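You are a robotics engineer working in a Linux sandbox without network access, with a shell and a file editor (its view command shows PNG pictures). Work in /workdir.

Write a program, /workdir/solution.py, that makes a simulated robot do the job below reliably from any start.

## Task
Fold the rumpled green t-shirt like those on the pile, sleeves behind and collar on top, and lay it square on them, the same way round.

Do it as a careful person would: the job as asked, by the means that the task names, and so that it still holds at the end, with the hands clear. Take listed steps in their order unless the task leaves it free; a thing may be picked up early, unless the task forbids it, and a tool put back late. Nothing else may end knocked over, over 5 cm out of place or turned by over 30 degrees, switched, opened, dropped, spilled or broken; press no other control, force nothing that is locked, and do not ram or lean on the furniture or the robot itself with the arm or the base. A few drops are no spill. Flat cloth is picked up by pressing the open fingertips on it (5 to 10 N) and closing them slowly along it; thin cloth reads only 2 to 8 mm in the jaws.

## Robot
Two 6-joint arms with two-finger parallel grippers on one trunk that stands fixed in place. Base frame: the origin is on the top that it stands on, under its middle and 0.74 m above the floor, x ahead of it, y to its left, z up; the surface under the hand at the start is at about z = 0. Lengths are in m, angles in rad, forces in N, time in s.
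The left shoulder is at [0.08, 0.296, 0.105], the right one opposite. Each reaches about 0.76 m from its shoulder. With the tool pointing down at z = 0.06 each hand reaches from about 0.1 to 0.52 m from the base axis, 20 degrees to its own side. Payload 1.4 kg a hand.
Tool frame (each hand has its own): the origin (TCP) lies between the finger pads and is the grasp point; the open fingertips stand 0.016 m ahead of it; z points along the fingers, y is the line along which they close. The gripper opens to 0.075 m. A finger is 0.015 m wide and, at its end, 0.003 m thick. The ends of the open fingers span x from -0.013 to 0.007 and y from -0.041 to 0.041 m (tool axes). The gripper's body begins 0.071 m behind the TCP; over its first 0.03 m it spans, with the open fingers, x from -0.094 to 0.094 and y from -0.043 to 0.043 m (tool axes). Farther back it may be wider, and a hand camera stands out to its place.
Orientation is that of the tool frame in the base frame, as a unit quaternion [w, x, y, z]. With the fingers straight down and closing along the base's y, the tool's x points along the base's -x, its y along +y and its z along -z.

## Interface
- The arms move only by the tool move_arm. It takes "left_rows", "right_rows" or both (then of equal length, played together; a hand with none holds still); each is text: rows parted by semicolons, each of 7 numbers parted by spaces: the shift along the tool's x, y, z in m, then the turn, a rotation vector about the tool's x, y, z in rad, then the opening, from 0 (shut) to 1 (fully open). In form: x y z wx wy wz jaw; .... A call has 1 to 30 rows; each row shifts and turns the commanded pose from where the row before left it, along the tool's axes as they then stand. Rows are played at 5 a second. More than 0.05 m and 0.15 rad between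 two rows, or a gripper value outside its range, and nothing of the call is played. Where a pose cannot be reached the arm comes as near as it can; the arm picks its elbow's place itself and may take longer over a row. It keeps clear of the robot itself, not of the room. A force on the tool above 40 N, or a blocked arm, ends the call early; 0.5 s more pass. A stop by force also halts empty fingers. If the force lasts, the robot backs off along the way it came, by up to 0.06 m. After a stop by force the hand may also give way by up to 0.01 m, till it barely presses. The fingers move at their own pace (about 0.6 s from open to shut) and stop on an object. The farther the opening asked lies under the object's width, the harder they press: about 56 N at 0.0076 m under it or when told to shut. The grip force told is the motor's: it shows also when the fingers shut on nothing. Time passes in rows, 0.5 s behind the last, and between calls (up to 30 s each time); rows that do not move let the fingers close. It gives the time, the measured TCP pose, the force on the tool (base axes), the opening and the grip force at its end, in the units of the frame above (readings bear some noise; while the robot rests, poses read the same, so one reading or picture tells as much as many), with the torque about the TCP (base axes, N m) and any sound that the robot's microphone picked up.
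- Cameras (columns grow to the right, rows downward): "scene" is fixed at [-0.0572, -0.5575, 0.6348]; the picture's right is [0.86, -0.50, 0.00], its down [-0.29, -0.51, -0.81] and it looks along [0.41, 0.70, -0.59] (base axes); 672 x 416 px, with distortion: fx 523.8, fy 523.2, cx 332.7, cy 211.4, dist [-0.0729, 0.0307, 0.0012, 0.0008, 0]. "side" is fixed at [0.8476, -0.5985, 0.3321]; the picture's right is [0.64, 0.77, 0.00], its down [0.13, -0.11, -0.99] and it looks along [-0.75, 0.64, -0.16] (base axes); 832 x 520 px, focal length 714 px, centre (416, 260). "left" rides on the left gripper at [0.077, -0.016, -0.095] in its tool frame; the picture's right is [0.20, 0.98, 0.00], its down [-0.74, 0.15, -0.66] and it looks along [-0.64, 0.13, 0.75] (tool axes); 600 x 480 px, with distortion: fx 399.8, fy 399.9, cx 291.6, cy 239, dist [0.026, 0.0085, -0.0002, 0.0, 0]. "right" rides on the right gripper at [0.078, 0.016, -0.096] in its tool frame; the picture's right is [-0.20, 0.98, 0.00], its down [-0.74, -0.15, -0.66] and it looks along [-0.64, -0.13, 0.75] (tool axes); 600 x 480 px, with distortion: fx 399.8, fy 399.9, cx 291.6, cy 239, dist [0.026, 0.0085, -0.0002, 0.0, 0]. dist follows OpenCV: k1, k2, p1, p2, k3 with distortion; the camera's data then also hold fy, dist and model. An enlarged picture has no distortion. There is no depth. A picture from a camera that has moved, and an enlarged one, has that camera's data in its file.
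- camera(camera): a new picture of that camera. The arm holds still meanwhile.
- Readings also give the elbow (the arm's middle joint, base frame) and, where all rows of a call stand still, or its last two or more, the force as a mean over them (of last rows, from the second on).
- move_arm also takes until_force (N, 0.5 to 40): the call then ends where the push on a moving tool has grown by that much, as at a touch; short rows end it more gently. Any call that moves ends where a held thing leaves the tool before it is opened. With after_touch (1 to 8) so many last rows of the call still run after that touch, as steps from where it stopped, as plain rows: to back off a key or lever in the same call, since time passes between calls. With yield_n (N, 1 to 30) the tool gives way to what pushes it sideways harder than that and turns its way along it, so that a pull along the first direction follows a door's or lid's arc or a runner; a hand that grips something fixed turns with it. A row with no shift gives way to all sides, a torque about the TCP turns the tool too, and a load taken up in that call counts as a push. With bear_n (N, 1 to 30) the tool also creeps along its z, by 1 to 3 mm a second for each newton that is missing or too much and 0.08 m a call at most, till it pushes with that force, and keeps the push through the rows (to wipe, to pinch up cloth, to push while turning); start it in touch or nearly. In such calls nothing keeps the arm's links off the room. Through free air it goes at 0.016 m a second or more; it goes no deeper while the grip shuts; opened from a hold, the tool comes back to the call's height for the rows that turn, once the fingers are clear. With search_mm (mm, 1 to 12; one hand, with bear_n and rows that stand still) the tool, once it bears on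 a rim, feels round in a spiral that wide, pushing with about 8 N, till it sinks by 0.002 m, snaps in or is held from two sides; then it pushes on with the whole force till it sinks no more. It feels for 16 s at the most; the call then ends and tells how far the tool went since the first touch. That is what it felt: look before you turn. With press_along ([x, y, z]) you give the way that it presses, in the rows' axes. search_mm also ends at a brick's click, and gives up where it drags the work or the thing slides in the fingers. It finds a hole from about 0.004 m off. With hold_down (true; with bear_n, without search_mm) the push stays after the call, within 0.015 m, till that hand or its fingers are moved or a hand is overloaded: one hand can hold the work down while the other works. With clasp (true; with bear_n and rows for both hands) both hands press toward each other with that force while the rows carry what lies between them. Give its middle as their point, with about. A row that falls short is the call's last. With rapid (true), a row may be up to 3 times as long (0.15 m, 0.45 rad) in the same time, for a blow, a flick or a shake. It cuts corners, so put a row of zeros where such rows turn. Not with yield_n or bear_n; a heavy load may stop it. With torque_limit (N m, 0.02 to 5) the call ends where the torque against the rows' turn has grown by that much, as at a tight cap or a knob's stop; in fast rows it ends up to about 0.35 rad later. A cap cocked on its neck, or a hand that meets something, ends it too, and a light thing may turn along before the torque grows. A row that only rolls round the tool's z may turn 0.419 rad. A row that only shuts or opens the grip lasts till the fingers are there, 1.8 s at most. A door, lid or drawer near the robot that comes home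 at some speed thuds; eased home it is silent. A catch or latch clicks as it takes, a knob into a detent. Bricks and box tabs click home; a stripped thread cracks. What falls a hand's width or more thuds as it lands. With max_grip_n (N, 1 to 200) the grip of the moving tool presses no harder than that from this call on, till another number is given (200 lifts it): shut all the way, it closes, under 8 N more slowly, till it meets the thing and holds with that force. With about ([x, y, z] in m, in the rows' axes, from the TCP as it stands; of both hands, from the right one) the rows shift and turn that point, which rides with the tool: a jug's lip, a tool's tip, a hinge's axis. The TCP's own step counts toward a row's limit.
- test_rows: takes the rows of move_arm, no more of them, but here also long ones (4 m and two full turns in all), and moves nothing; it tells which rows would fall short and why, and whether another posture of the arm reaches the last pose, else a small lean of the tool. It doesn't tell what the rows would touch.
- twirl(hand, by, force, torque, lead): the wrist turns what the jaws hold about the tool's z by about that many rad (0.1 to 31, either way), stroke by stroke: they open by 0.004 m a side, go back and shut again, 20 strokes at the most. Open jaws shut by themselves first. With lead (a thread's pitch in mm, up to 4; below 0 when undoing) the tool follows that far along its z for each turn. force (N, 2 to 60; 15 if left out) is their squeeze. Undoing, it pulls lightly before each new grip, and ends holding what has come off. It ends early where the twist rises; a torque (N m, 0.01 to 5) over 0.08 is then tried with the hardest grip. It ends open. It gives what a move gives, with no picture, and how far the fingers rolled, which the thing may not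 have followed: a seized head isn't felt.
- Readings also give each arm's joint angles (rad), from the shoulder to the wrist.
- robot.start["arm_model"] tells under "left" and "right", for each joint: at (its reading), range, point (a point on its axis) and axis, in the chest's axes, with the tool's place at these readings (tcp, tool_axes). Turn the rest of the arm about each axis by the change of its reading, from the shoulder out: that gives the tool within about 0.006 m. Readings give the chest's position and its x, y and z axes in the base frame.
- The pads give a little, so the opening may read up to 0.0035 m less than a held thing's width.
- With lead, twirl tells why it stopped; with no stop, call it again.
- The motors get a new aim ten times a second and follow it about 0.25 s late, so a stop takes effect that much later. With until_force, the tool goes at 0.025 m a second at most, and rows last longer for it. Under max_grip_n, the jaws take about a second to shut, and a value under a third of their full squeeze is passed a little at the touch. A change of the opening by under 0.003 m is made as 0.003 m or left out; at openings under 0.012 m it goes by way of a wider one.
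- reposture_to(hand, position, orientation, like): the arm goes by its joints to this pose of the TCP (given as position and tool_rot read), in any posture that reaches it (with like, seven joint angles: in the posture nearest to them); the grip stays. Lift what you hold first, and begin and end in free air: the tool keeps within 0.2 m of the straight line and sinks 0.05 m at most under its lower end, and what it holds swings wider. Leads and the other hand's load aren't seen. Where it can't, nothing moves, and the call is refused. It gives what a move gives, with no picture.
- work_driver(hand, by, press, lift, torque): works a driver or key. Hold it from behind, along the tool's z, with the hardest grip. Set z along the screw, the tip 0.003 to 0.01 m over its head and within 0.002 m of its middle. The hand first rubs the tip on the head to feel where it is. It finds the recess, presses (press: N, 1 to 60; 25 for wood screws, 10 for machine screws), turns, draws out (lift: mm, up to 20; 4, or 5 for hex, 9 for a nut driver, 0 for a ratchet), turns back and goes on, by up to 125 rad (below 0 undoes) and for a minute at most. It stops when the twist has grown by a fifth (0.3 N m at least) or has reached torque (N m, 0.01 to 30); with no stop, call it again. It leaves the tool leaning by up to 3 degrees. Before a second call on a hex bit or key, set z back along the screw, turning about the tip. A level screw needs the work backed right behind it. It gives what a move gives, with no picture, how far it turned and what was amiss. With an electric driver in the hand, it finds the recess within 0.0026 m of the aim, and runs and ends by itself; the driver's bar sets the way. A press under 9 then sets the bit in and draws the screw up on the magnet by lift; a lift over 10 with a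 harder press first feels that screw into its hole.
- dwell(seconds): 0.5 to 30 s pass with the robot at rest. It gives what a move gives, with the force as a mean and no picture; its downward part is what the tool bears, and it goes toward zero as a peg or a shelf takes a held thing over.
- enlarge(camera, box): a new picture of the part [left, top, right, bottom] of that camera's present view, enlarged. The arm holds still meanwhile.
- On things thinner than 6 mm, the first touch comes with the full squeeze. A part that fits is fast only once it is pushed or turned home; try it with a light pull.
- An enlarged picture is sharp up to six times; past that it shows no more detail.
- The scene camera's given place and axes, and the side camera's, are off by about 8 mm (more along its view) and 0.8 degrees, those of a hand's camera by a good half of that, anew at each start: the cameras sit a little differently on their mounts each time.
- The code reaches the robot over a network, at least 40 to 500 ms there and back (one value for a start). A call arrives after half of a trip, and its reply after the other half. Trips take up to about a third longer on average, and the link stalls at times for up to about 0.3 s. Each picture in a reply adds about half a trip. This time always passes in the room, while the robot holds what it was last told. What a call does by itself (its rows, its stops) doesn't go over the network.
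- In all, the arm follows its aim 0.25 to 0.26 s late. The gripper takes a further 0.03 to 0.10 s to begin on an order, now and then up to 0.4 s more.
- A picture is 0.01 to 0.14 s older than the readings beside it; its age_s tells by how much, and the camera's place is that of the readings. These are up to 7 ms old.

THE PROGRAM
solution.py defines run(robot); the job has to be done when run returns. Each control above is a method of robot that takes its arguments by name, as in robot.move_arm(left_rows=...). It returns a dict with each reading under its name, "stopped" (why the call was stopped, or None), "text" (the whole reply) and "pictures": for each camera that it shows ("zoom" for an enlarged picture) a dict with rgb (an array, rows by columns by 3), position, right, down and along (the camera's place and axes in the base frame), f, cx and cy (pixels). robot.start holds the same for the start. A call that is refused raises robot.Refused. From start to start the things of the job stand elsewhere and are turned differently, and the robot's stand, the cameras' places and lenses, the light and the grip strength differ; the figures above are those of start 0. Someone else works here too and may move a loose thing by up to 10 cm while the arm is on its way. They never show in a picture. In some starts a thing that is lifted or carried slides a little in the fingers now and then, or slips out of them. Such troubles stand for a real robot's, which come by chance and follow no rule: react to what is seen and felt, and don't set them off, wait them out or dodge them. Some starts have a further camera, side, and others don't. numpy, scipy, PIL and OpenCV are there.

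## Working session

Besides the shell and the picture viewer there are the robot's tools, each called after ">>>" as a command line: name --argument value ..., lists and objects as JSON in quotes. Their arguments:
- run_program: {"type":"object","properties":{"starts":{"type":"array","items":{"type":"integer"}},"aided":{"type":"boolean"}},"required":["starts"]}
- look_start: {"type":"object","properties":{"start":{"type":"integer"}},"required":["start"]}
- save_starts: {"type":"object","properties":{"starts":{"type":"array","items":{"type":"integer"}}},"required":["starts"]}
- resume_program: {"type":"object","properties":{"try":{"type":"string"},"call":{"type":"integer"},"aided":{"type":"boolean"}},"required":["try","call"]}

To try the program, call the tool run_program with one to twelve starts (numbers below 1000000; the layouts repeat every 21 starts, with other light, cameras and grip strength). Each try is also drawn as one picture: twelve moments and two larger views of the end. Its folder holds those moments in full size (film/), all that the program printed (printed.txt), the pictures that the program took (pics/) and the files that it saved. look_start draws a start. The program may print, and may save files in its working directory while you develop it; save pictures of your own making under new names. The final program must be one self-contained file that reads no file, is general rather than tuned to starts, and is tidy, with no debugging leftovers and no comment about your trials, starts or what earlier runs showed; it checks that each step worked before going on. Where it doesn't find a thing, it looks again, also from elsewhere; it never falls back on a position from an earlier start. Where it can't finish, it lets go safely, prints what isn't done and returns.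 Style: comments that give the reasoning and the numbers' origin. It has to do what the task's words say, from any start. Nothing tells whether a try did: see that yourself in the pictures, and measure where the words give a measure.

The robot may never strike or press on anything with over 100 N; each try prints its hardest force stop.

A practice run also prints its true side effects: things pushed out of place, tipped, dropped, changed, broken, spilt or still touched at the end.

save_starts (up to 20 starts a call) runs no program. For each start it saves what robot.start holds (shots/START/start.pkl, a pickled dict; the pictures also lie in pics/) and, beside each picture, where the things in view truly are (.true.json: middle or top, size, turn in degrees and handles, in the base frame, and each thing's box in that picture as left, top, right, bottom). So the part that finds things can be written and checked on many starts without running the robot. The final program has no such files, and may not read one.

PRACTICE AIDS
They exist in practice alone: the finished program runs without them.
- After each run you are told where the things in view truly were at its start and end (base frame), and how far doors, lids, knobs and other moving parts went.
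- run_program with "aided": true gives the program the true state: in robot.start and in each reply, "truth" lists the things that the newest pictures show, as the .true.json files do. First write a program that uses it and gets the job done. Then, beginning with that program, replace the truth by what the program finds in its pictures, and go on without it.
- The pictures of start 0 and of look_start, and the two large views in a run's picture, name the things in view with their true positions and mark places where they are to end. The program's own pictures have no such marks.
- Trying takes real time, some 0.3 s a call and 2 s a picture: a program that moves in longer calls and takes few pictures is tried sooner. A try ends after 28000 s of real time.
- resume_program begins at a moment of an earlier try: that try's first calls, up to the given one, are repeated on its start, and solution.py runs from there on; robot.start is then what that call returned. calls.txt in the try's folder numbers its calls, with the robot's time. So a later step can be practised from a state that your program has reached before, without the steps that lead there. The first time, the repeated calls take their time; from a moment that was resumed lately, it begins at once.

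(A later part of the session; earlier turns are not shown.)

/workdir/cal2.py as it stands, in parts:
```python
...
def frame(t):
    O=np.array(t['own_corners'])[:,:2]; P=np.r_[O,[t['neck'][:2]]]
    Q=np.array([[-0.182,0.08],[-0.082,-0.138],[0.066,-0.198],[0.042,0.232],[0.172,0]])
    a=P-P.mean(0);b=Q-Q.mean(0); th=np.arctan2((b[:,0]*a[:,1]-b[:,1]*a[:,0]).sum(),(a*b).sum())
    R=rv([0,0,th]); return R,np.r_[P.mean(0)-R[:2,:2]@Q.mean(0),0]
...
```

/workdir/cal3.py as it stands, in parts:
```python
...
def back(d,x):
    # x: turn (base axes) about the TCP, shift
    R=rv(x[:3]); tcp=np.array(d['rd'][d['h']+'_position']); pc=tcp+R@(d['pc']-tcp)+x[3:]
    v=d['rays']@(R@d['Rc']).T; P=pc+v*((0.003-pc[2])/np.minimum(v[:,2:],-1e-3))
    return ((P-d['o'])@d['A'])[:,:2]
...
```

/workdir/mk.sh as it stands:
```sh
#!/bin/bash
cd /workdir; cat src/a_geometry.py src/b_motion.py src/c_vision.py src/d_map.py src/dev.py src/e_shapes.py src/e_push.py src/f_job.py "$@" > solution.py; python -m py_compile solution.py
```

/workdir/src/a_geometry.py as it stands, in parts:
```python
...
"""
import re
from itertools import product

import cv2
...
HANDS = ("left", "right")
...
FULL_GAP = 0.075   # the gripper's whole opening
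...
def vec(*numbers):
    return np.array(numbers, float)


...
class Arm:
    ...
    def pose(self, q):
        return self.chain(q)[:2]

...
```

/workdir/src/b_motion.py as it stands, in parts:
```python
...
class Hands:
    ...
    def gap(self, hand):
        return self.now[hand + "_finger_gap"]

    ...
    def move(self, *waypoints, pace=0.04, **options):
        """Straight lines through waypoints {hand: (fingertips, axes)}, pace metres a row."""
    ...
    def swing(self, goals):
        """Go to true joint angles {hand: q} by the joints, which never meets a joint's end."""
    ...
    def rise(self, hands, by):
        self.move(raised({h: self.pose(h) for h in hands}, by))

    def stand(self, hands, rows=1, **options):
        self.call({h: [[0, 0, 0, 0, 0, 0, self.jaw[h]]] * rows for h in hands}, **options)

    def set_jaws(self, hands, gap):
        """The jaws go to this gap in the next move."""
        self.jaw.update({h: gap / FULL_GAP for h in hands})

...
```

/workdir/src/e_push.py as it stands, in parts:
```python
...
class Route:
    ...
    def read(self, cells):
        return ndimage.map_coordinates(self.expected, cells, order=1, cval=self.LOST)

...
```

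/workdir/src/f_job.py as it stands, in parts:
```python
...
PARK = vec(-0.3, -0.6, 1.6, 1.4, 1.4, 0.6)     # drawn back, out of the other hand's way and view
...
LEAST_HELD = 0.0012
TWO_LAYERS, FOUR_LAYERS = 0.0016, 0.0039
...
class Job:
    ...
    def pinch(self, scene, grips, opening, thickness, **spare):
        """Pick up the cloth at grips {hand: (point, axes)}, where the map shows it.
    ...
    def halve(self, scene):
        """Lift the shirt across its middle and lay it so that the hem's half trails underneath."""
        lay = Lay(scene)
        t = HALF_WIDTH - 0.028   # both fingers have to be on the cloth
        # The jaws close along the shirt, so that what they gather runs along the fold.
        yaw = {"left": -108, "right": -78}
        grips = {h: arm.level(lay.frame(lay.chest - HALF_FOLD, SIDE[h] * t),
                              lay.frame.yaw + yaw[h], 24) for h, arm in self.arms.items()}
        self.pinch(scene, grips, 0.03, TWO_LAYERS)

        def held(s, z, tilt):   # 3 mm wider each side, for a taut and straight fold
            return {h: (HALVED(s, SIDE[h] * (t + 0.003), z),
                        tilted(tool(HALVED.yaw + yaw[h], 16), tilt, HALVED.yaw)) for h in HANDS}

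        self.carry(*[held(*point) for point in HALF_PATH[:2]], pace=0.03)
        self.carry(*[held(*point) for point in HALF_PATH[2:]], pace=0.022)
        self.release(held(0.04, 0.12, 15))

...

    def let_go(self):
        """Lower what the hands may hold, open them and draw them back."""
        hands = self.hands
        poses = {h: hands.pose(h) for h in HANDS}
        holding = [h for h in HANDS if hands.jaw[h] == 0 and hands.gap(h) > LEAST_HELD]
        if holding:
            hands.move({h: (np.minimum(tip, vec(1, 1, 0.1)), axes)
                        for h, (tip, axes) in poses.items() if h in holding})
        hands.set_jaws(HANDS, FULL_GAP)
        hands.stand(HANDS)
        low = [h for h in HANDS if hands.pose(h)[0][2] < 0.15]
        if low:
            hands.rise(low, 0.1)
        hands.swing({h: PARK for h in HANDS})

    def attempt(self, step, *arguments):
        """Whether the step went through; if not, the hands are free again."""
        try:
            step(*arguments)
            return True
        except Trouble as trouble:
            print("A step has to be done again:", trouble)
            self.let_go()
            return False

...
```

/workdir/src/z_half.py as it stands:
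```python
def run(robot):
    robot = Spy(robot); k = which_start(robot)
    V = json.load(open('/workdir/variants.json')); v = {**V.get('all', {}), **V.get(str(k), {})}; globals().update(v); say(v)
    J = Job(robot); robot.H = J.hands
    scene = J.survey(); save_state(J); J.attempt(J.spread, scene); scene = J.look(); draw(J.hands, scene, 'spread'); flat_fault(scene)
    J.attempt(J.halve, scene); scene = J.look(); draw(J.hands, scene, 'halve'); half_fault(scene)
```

```bash
cd /workdir; for s in 60 11; do echo == $s; awk '/^    spread/{f=1} f' runs/048_start$s/log.txt | cut -c1-210 | sed -n 3,34p; done; for d in runs/047_start* runs/048_start*; do echo -n "$(basename $d): "; awk '/^    spread/{f=1} f&&/^gaps/{printf "%s/%s  ", $2*1000,$3*1000} f&&/pinch miss/{gsub(/array|pinch miss|[{}()'"'"']/,""); printf "%s ", $0}' $d/log.txt; echo; done
```

```text
== 60
lay [ 0.266 -0.148  0.   ] 79.2 0.0036 0.414 [np.float64(0.391), np.float64(0.41), np.float64(0.403), np.float64(0.405), np.float64(0.4)]
[67] 2s t=119.8 n=16   | l [171  66 100] F[2 0 0] g74.9/0 | r [432  14 103] F[-6 -4 -3] g74.9/0
differs 0 0 3807
differs 0 0 3118
[70] 6s t=122.7 n=3   | l [169  68  20] F[1 0 1] g30.0/0 | r [429  19  17] F[-4 -5  0] g30.0/0
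[71] 7s t=124.1 n=4 {'bear_n': 8}  | l [170  65  12] F[0 0 5] g30.0/0
[72] 10s t=125.5 n=4 {'bear_n': 8}  | l [171  62  12] F[0 1 9] g30.0/0
[73] 7s t=126.9 n=4 {'bear_n': 8}  | r [430  20   8] F[1 1 2] g30.0/0
[74] 8s t=128.3 n=4 {'bear_n': 8}  | r [433  22   8] F[1 1 6] g30.0/0
   pinch miss {'left': array([-1., -4., 12.]), 'right': array([1., 5., 8.])}
[75] 14s t=130.6 n=1 {'max_grip_n': 25}  | l [174  58  12] F[-1  2  8] g1.9/31 | r [436  24   8] F[ 0 -1  5] g3.4/27
shut 0.0019 0.0034
[76] 5s t=131.4 n=1   | l [169  71  30] F[ 0  1 -2] g1.7/31 | r [428  19  20] F[ 2  1 -2] g3.4/28
gaps 0.0017 0.0034
[77] 16s t=134.4 n=11  stopped in row 9 (left hand): the held thing left the tool; the commanded pose is now the  | l [256 179 197] F[-1  0 -1] g0.0/11 | r [518 113 200] F[0 0 0] g3.1/26
[78] 6s t=135.6 n=3   | r [520 114 113] F[2 3 2] g3.1/26
[79] 5s t=136.8 n=1   | l [256 179 197] F[ 0 -2  0] g74.4/0 | r [518 113 108] F[ 0 -1  0] g74.6/0
[80] 4s t=137.9 n=3   | r [519 114 189] F[-2  0 -2] g74.6/0
[81] 3s t=141.5 n=15   | l [252 303 297] F[ 0 -1  0] g74.4/0 | r [ 256 -303  310] F[0 2 2] g74.6/0
[82] 1s t=144.3 n=11   | l [253 301 297] F[0 0 1] g74.4/0 | r [ 168 -134  360] F[-1  2  2] g74.6/0
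[84] 1s t=145.9 n=4   | l [254 302 297] F[-1  0 -1] g74.4/0 | r [296 -60 391] F[-1 -2 -5] g74.6/0
[86] 1s t=148.8 n=10   | l [172 133 365] F[1 1 2] g74.4/0 | r [ 259 -302  299] F[0 2 1] g74.6/0
[88] 1s t=150.4 n=4   | l [296  64 391] F[-3  1 -6] g74.4/0 | r [ 256 -303  298] F[1 2 2] g74.6/0
    halve c [[279, 150, 18], [296, 29, 13], [559, 2, 14], [606, 142, 1]] own [[296, 29, 13], [582, 27, 7], [582, 70, 7], [284, 135, 1]] neck [500, 128, 7] open 0.31 top 0.103 mid [459, 98, 22] pile [506, -296, 
== 11
lay [ 0.272 -0.166  0.   ] 78.5 0.0019 0.425 [np.float64(0.404), np.float64(0.421), np.float64(0.411), np.float64(0.418), np.float64(0.411)]
[62] 2s t=117.3 n=16   | l [181  61 102] F[ 0 -1  0] g74.9/0 | r [442   3 101] F[-6 -5 -2] g74.5/0
differs 0 0 3910
differs 0 0 3011
[65] 6s t=119.9 n=3   | l [181  64  17] F[ 1 -2  2] g36.7/0 | r [442   9  23] F[-3 -4  0] g34.7/0
[66] 4s t=120.8 n=1   | l [180  63  17] F[1 1 1] g30.1/0 | r [436   8  14] F[3 1 0] g29.7/0
[67] 3s t=121.6 n=1   | l [179  64  17] F[ 0  3 -1] g30.1/0 | r [436   8  14] F[-1 -1 -1] g29.7/0
[68] 6s t=123.0 n=4 {'bear_n': 8}  | l [180  59  11] F[-1  3  3] g30.1/0
[69] 6s t=124.5 n=4 {'bear_n': 8}  | l [182  56  11] F[-1  1  7] g30.1/0
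[70] 6s t=125.9 n=4 {'bear_n': 8}  | r [438  10   8] F[1 0 1] g29.7/0
[71] 7s t=127.3 n=4 {'bear_n': 8}  | r [440  12   6] F[2 2 7] g29.7/0
[72] 8s t=128.7 n=4 {'bear_n': 8}  | r [442  13   5] F[1 2 6] g29.7/0
   pinch miss {'left': array([-1., -5., 10.]), 'right': array([-0.,  6.,  5.])}
[73] 18s t=131.5 n=1 {'max_grip_n': 25}  | l [185  53  10] F[-1  2  7] g1.8/25 | r [445  15   6] F[ 0 -1  6] g3.5/25
shut 0.0018 0.0035
[74] 5s t=132.3 n=1   | l [178  64  31] F[ 1  2 -2] g1.8/25 | r [439  10  13] F[ 2  3 -1] g3.5/26
gaps 0.0018 0.0035
[75] 22s t=136.0 n=11  stopped in row 11 (left hand): the held thing left the tool; the commanded pose is now the | l [275 230 218] F[0 0 0] g0.0/3 | r [530 167 224] F[0 0 0] g3.5/25
[76] 5s t=136.9 n=4  stopped in row 1 (left hand): the held thing left the tool; the commanded pose is now the  | r [528 166 210] F[-4 -4 -3] g3.5/25
047_start0:     left: [ 2., -6., 10.], right: [-2.,  3.,  8.] 1.6/2.7  
047_start10:     left: [ 1., -6.,  9.], right: [0., 4., 5.] 3.2/3.4  
047_start17:     left: [-2., -3.,  8.], right: [-2.,  3.,  9.] 2.3/2.3  
047_start18:     left: [-1., -5., 12.], right: [-2.,  3.,  7.] 1.9/3.1  
047_start2:     left: [-1., -4.,  8.], right: [-2.,  4.,  6.] 2.1/2.7  
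047_start21:     left: [-2., -2.,  6.], right: [-1.,  3.,  9.] 2.5/3.2  
047_start23:     left: [-0., -3.,  8.], right: [-3.,  1.,  5.] 29.9/2.6      left: [ 1., -7.,  8.] 29.9/2.6      left: [ 1., -5.,  8.] 3.4/2.6  
047_start25:     left: [ 1., -6.,  9.], right: [-0.,  5.,  7.] 2.1/3.5  
047_start31:     left: [-2., -3.,  9.], right: [-1.,  2.,  6.] 3.5/2.7  
047_start38:     left: [-1., -4.,  8.], right: [-5.,  0., 11.] 1.8/3.5  
047_start4:     left: [-2., -4., 11.], right: [0., 4., 9.] 3/3.3  
047_start9:     left: [-1., -3.,  6.], right: [1., 3., 7.] 2.9/2.9  
048_start0:     left: [ 0., -5., 10.], right: [-1.,  3.,  6.] 2.7/3.5  
048_start11:     left: [-1., -5., 10.], right: [-0.,  6.,  5.] 1.8/3.5  
048_start13:     left: [-0., -4., 12.], right: [-1.,  5.,  8.] 2.2/2.5  
048_start18:     left: [-1., -3., 12.], right: [-0.,  4.,  8.] 2.2/3.1  
048_start21:     left: [ 0., -5.,  6.], right: [-0.,  3.,  8.] 2.5/3.6  
048_start39:     left: [-1., -3., 11.], right: [-0.,  3.,  7.] 2.8/2.5  
048_start42:     left: [ 1., -5.,  9.], right: [-2.,  4.,  8.] 2.9/3.5  
048_start60:     left: [-1., -4., 12.], right: [1., 5., 8.] 1.7/3.4  
048_start63:     left: [-3., -2.,  9.], right: [1., 4., 7.] 2.2/3.2  
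048_start8:     left: [-1., -5., 10.], right: [-1.,  2.,  7.] 30/2.9      left: [ 0., -7., 10.] 2.2/2.9  
048_start81:     left: [-1., -4., 13.], right: [-1.,  3.,  9.] 2.4/3.3  
048_start9:     left: [-2., -3.,  7.], right: [-3.,  2.,  7.] 30/2.9      left: [-0., -3.,  6.] 3.6/2.9  
```

```bash
cd /workdir; python - <<'E'
s=open('src/f_job.py').read()
s=s.replace('''lay.frame.yaw + yaw[h], 24) for h, arm in self.arms.items()}
        self.pinch(scene, grips, 0.03, TWO_LAYERS)''','''lay.frame.yaw + yaw[h], 24) for h, arm in self.arms.items()}
        self.pinch(scene, grips, WIDE, DEEP)''')
old=s[s.index("    def let_go(self):"):s.index("    def attempt(")]
new='''    def let_go(self):
        """Lower what the hands may hold, open them and draw them back."""
        hands = self.hands
        holding = [h for h in HANDS if hands.jaw[h] == 0 and hands.gap(h) > LEAST_HELD]
        hands.set_jaws(set(HANDS) - set(holding), FULL_GAP)
        lowered = {h: (np.minimum(hands.pose(h)[0], vec(1, 1, 0.1)), hands.pose(h)[1])
                   for h in holding}
        for _ in range(2):   # the report of a lost hold may end the first go early
            with suppress(Trouble):
                hands.stand(HANDS)
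                if lowered:
                    hands.move(lowered)
                break
        hands.set_jaws(HANDS, FULL_GAP)
        hands.stand(HANDS)
        low = [h for h in HANDS if hands.pose(h)[0][2] < 0.15]
        if low:
            hands.rise(low, 0.1)
        hands.swing({h: PARK for h in HANDS})

'''
s=s.replace(old,new)
open('src/f_job.py','w').write(s)
a=open('src/a_geometry.py').read().replace("import re\n","import re\nfrom contextlib import suppress\n"); open('src/a_geometry.py','w').write(a)
import json; json.dump({"all":{"WIDE":0.045,"DEEP":0.002}},open('variants.json','w'))
E
./mk.sh src/z_half.py
```

```text
(no output)
```

>>> run_program --starts '[2,23,18,60,11,32,8,9,0,38,13,16]' --aided true

```text
start 2: the program ran to its end; ended at 155 s after 82 calls; force stops 0; side effects: none; picture: runs/049_start2/film.png
truly, at the start (base frame, m): green t-shirt middle [0.291, -0.058, 0.009], its own corners (two of the hem, then the upper outer ends) [[0.174, 0.104, 0.002], [0.151, -0.135, 0.002], [0.247, -0.262, 0.002], [0.444, 0.121, 0.003]], the middle of its top edge [0.44, -0.145, 0.002], 63% lying open; folded green t-shirt middle [0.248, -0.467, 0.031], turned -89.0 degrees; folded green t-shirt middle [0.259, -0.474, 0.01], turned -91.0 degrees
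truly, at the end (base frame, m): green t-shirt middle [0.365, 0.063, 0.008], its own corners (two of the hem, then the upper outer ends) [[0.239, 0.153, 0.002], [0.508, 0.1, 0.001], [0.541, 0.037, 0.002], [0.211, 0.144, 0.001]], the middle of its top edge [0.409, 0.176, 0.004], 52% lying open; folded green t-shirt middle [0.248, -0.467, 0.031], turned -89.0 degrees; folded green t-shirt middle [0.259, -0.474, 0.01], turned -91.0 degrees
{'WIDE': 0.045, 'DEEP': 0.002}
flat 0.0011 0.43 0.284
half 0.0034 0.232 -0.006 0.0124

start 23: the program ran to its end; ended at 153 s after 85 calls; force stops 0; side effects: none; picture: runs/049_start23/film.png
truly, at the start (base frame, m): green t-shirt middle [0.291, -0.058, 0.009], its own corners (two of the hem, then the upper outer ends) [[0.174, 0.104, 0.002], [0.151, -0.135, 0.002], [0.247, -0.262, 0.002], [0.444, 0.121, 0.003]], the middle of its top edge [0.44, -0.145, 0.002], 63% lying open; folded green t-shirt middle [0.248, -0.467, 0.031], turned -89.0 degrees; folded green t-shirt middle [0.259, -0.474, 0.01], turned -91.0 degrees
truly, at the end (base frame, m): green t-shirt middle [0.365, 0.063, 0.008], its own corners (two of the hem, then the upper outer ends) [[0.236, 0.199, 0.002], [0.537, 0.101, 0.002], [0.537, 0.025, 0.001], [0.19, 0.148, 0.001]], the middle of its top edge [0.404, 0.174, 0.002], 51% lying open; folded green t-shirt middle [0.248, -0.467, 0.031], turned -89.0 degrees; folded green t-shirt middle [0.259, -0.474, 0.01], turned -91.0 degrees
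{'WIDE': 0.045, 'DEEP': 0.002}
flat 0.0032 0.417 0.281
half 0.004 0.224 -0.006 0.0118

start 18: the program ran to its end; ended at 150 s after 83 calls; force stops 0; side effects: none; picture: runs/049_start18/film.png
truly, at the start (base frame, m): green t-shirt middle [0.208, -0.052, 0.009], its own corners (two of the hem, then the upper outer ends) [[0.009, -0.068, 0.002], [0.202, -0.212, 0.002], [0.36, -0.195, 0.002], [0.134, 0.172, 0.003]], the middle of its top edge [0.359, 0.031, 0.002], 63% lying open; folded green t-shirt middle [0.506, -0.296, 0.031], turned -44.0 degrees; folded green t-shirt middle [0.519, -0.294, 0.01], turned -46.0 degrees
truly, at the end (base frame, m): green t-shirt middle [0.375, 0.044, 0.008], its own corners (two of the hem, then the upper outer ends) [[0.26, 0.179, 0.002], [0.525, 0.071, 0.002], [0.525, -0.006, 0.001], [0.237, 0.137, 0.003]], the middle of its top edge [0.421, 0.152, 0.004], 51% lying open; folded green t-shirt middle [0.506, -0.296, 0.031], turned -44.0 degrees; folded green t-shirt middle [0.519, -0.294, 0.01], turned -46.0 degrees
{'WIDE': 0.045, 'DEEP': 0.002}
flat 0.0037 0.42 0.274
half 0.0051 0.225 0.0 0.0091

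start 60: the program ran to its end; ended at 144 s after 82 calls; force stops 0; side effects: none; picture: runs/049_start60/film.png
truly, at the start (base frame, m): green t-shirt middle [0.208, -0.052, 0.009], its own corners (two of the hem, then the upper outer ends) [[0.009, -0.068, 0.002], [0.202, -0.212, 0.002], [0.36, -0.195, 0.002], [0.134, 0.172, 0.003]], the middle of its top edge [0.359, 0.031, 0.002], 63% lying open; folded green t-shirt middle [0.506, -0.296, 0.031], turned -44.0 degrees; folded green t-shirt middle [0.519, -0.294, 0.01], turned -46.0 degrees
truly, at the end (base frame, m): green t-shirt middle [0.372, 0.041, 0.009], its own corners (two of the hem, then the upper outer ends) [[0.267, 0.177, 0.002], [0.515, 0.078, 0.002], [0.508, 0.007, 0.001], [0.225, 0.103, 0.001]], the middle of its top edge [0.41, 0.156, 0.003], 51% lying open; folded green t-shirt middle [0.506, -0.296, 0.031], turned -44.0 degrees; folded green t-shirt middle [0.519, -0.294, 0.01], turned -46.0 degrees
{'WIDE': 0.045, 'DEEP': 0.002}
flat 0.0069 0.41 0.271
half 0.0067 0.228 0.002 0.0111

start 11: the program ran to its end; ended at 152 s after 84 calls; force stops 0; side effects: none; picture: runs/049_start11/film.png
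truly, at the start (base frame, m): green t-shirt middle [0.269, -0.09, 0.009], its own corners (two of the hem, then the upper outer ends) [[0.076, -0.136, 0.002], [0.287, -0.249, 0.002], [0.441, -0.209, 0.002], [0.163, 0.12, 0.003]], the middle of its top edge [0.407, 0.014, 0.002], 64% lying open; folded green t-shirt middle [0.541, -0.331, 0.031], turned -44.0 degrees; folded green t-shirt middle [0.554, -0.329, 0.01], turned -46.0 degrees
truly, at the end (base frame, m): green t-shirt middle [0.362, 0.061, 0.009], its own corners (two of the hem, then the upper outer ends) [[0.235, 0.16, 0.003], [0.508, 0.106, 0.002], [0.542, 0.033, 0.001], [0.21, 0.123, 0.001]], the middle of its top edge [0.391, 0.174, 0.003], 51% lying open; folded green t-shirt middle [0.541, -0.331, 0.031], turned -44.0 degrees; folded green t-shirt middle [0.554, -0.329, 0.01], turned -46.0 degrees
{'WIDE': 0.045, 'DEEP': 0.002}
flat 0.0011 0.425 0.283
half 0.0054 0.225 0.01 0.0095

start 32: the program ran to its end; ended at 166 s after 83 calls; force stops 0; side effects: none; picture: runs/049_start32/film.png
truly, at the start (base frame, m): green t-shirt middle [0.269, -0.09, 0.009], its own corners (two of the hem, then the upper outer ends) [[0.076, -0.136, 0.002], [0.287, -0.249, 0.002], [0.441, -0.209, 0.002], [0.163, 0.12, 0.003]], the middle of its top edge [0.407, 0.014, 0.002], 64% lying open; folded green t-shirt middle [0.541, -0.331, 0.031], turned -44.0 degrees; folded green t-shirt middle [0.554, -0.329, 0.01], turned -46.0 degrees
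truly, at the end (base frame, m): green t-shirt middle [0.356, 0.063, 0.009], its own corners (two of the hem, then the upper outer ends) [[0.23, 0.179, 0.001], [0.527, 0.092, 0.009], [0.514, 0.024, 0.001], [0.216, 0.154, 0.005]], the middle of its top edge [0.384, 0.173, 0.004], 49% lying open; folded green t-shirt middle [0.541, -0.331, 0.031], turned -44.0 degrees; folded green t-shirt middle [0.554, -0.329, 0.01], turned -46.0 degrees
{'WIDE': 0.045, 'DEEP': 0.002}
flat 0.002 0.423 0.28
half 0.006 0.225 0.006 0.0112

start 8: the program ran to its end; ended at 150 s after 87 calls; force stops 0; side effects: none; picture: runs/049_start8/film.png
truly, at the start (base frame, m): green t-shirt middle [0.244, -0.036, 0.009], its own corners (two of the hem, then the upper outer ends) [[0.055, -0.098, 0.002], [0.275, -0.193, 0.002], [0.425, -0.14, 0.002], [0.119, 0.164, 0.003]], the middle of its top edge [0.371, 0.08, 0.002], 64% lying open; folded green t-shirt middle [0.506, -0.296, 0.031], turned -44.0 degrees; folded green t-shirt middle [0.519, -0.294, 0.01], turned -46.0 degrees
truly, at the end (base frame, m): green t-shirt middle [0.375, 0.068, 0.009], its own corners (two of the hem, then the upper outer ends) [[0.235, 0.182, 0.005], [0.519, 0.108, 0.007], [0.533, 0.019, 0.001], [0.211, 0.149, 0.001]], the middle of its top edge [0.416, 0.18, 0.003], 51% lying open; folded green t-shirt middle [0.506, -0.296, 0.031], turned -44.0 degrees; folded green t-shirt middle [0.519, -0.294, 0.01], turned -46.0 degrees
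{'WIDE': 0.045, 'DEEP': 0.002}
flat 0.0057 0.404 0.276
half 0.0059 0.229 -0.012 0.0074

start 9: the program ran to its end; ended at 165 s after 85 calls; force stops 0; side effects: none; picture: runs/049_start9/film.png
truly, at the start (base frame, m): green t-shirt middle [0.221, -0.092, 0.009], its own corners (two of the hem, then the upper outer ends) [[0.087, 0.056, 0.002], [0.09, -0.184, 0.002], [0.199, -0.3, 0.002], [0.354, 0.102, 0.003]], the middle of its top edge [0.378, -0.162, 0.002], 64% lying open; folded green t-shirt middle [0.198, -0.517, 0.031], turned -89.0 degrees; folded green t-shirt middle [0.209, -0.524, 0.01], turned -91.0 degrees
truly, at the end (base frame, m): green t-shirt middle [0.372, 0.054, 0.008], its own corners (two of the hem, then the upper outer ends) [[0.242, 0.145, 0.002], [0.535, 0.095, 0.002], [0.532, 0.014, 0.001], [0.192, 0.126, 0.001]], the middle of its top edge [0.418, 0.162, 0.002], 51% lying open; folded green t-shirt middle [0.198, -0.517, 0.031], turned -89.0 degrees; folded green t-shirt middle [0.209, -0.524, 0.01], turned -91.0 degrees
{'WIDE': 0.045, 'DEEP': 0.002}
flat 0.0067 0.412 0.272
half 0.0057 0.225 -0.014 0.0127

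start 0: the program ran to its end; ended at 151 s after 82 calls; force stops 0; side effects: none; picture: runs/049_start0/film.png
truly, at the start (base frame, m): green t-shirt middle [0.252, 0.024, 0.009], its own corners (two of the hem, then the upper outer ends) [[0.054, 0.009, 0.002], [0.245, -0.136, 0.002], [0.403, -0.12, 0.002], [0.18, 0.248, 0.003]], the middle of its top edge [0.404, 0.105, 0.002], 64% lying open; folded green t-shirt middle [0.506, -0.296, 0.031], turned -44.0 degrees; folded green t-shirt middle [0.519, -0.294, 0.01], turned -46.0 degrees
truly, at the end (base frame, m): green t-shirt middle [0.368, 0.078, 0.007], its own corners (two of the hem, then the upper outer ends) [[0.257, 0.167, 0.002], [0.54, 0.133, 0.01], [0.518, 0.061, 0.001], [0.201, 0.136, 0.001]], the middle of its top edge [0.395, 0.197, 0.002], 52% lying open; folded green t-shirt middle [0.506, -0.296, 0.031], turned -44.0 degrees; folded green t-shirt middle [0.519, -0.294, 0.01], turned -46.0 degrees
{'WIDE': 0.045, 'DEEP': 0.002}
flat 0.0041 0.423 0.278
half 0.0044 0.232 -0.002 0.0085

start 38: the program ran to its end; ended at 147 s after 82 calls; force stops 0; side effects: none; picture: runs/049_start38/film.png
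truly, at the start (base frame, m): green t-shirt middle [0.279, -0.172, 0.009], its own corners (two of the hem, then the upper outer ends) [[0.107, -0.072, 0.002], [0.182, -0.3, 0.002], [0.322, -0.377, 0.002], [0.347, 0.054, 0.003]], the middle of its top edge [0.45, -0.191, 0.002], 64% lying open; folded green t-shirt middle [0.198, -0.517, 0.031], turned -89.0 degrees
truly, at the end (base frame, m): green t-shirt middle [0.371, 0.053, 0.008], its own corners (two of the hem, then the upper outer ends) [[0.257, 0.154, 0.001], [0.538, 0.088, 0.002], [0.533, 0.009, 0.001], [0.235, 0.148, 0.013]], the middle of its top edge [0.411, 0.168, 0.003], 51% lying open; folded green t-shirt middle [0.198, -0.517, 0.031], turned -89.0 degrees; folded green t-shirt middle [0.209, -0.524, 0.01], turned -91.0 degrees
{'WIDE': 0.045, 'DEEP': 0.002}
flat 0.0024 0.41 0.278
half 0.0067 0.23 0.002 0.0112

start 13: the program ran to its end; ended at 151 s after 83 calls; force stops 0; side effects: none; picture: runs/049_start13/film.png
truly, at the start (base frame, m): green t-shirt middle [0.229, -0.064, 0.009], its own corners (two of the hem, then the upper outer ends) [[0.033, -0.099, 0.002], [0.238, -0.224, 0.002], [0.394, -0.193, 0.002], [0.135, 0.151, 0.003]], the middle of its top edge [0.372, 0.032, 0.002], 64% lying open; folded green t-shirt middle [0.506, -0.296, 0.031], turned -44.0 degrees; folded green t-shirt middle [0.519, -0.294, 0.01], turned -46.0 degrees
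truly, at the end (base frame, m): green t-shirt middle [0.363, 0.055, 0.007], its own corners (two of the hem, then the upper outer ends) [[0.236, 0.167, 0.002], [0.531, 0.106, 0.006], [0.528, 0.002, 0.001], [0.2, 0.157, 0.001]], the middle of its top edge [0.407, 0.164, 0.002], 53% lying open; folded green t-shirt middle [0.506, -0.296, 0.031], turned -44.0 degrees; folded green t-shirt middle [0.519, -0.294, 0.01], turned -46.0 degrees
{'WIDE': 0.045, 'DEEP': 0.002}
flat 0.0012 0.434 0.282
half 0.0043 0.23 -0.008 0.0112

start 16: the program ran to its end; ended at 175 s after 84 calls; force stops 0; side effects: none; picture: runs/049_start16/film.png
truly, at the start (base frame, m): green t-shirt middle [0.282, 0.003, 0.009], its own corners (two of the hem, then the upper outer ends) [[0.173, 0.17, 0.002], [0.138, -0.067, 0.002], [0.227, -0.199, 0.002], [0.444, 0.174, 0.003]], the middle of its top edge [0.425, -0.092, 0.002], 64% lying open; folded green t-shirt middle [0.298, -0.417, 0.031], turned -89.0 degrees; folded green t-shirt middle [0.309, -0.424, 0.01], turned -91.0 degrees
truly, at the end (base frame, m): green t-shirt middle [0.356, 0.06, 0.009], its own corners (two of the hem, then the upper outer ends) [[0.242, 0.17, 0.002], [0.493, 0.103, 0.002], [0.531, 0.023, 0.001], [0.187, 0.135, 0.001]], the middle of its top edge [0.396, 0.17, 0.002], 51% lying open; folded green t-shirt middle [0.298, -0.417, 0.031], turned -89.0 degrees; folded green t-shirt middle [0.309, -0.424, 0.01], turned -91.0 degrees
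{'WIDE': 0.045, 'DEEP': 0.002}
flat 0.0026 0.422 0.282
half 0.0056 0.232 -0.008 0.0129
```

```bash
cd /workdir && ls src && cat variants.json && grep ^gaps runs/049_*/log.txt; wc -l src/*
```

```text
a_geometry.py
b_motion.py
c_vision.py
d_map.py
dev.py
e_push.py
e_shapes.py
f_job.py
z_dev.py
z_half.py
z_pile.py
z_spread.py
{"all": {"WIDE": 0.045, "DEEP": 0.002}}runs/049_start0/log.txt:gaps 0.0035 0.0022
runs/049_start0/log.txt:gaps 0.0032 0.0038
runs/049_start11/log.txt:gaps 0.0021 0.0021
runs/049_start11/log.txt:gaps 0.0032 0.0038
runs/049_start13/log.txt:gaps 0.0022 0.0036
runs/049_start13/log.txt:gaps 0.0032 0.0036
runs/049_start16/log.txt:gaps 0.002 0.0035
runs/049_start16/log.txt:gaps 0.0035 0.0039
runs/049_start18/log.txt:gaps 0.0022 0.0022
runs/049_start18/log.txt:gaps 0.0034 0.0038
runs/049_start2/log.txt:gaps 0.0033 0.0036
runs/049_start2/log.txt:gaps 0.0033 0.0036
runs/049_start23/log.txt:gaps 0.0031 0.0036
runs/049_start23/log.txt:gaps 0.0031 0.0039
runs/049_start32/log.txt:gaps 0.0024 0.0021
runs/049_start32/log.txt:gaps 0.0033 0.0034
runs/049_start38/log.txt:gaps 0.0021 0.0023
runs/049_start38/log.txt:gaps 0.0032 0.0037
runs/049_start60/log.txt:gaps 0.0024 0.0022
runs/049_start60/log.txt:gaps 0.0034 0.0036
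runs/049_start8/log.txt:gaps 0.0295 0.0022
runs/049_start8/log.txt:gaps 0.0019 0.0022
runs/049_start8/log.txt:gaps 0.0038 0.0034
runs/049_start9/log.txt:gaps 0.0031 0.0031
runs/049_start9/log.txt:gaps 0.0034 0.0036
  162 src/a_geometry.py
  148 src/b_motion.py
  174 src/c_vision.py
  104 src/d_map.py
   83 src/dev.py
  123 src/e_push.py
  130 src/e_shapes.py
  485 src/f_job.py
   11 src/z_dev.py
    6 src/z_half.py
   22 src/z_pile.py
   12 src/z_spread.py
 1460 total
```

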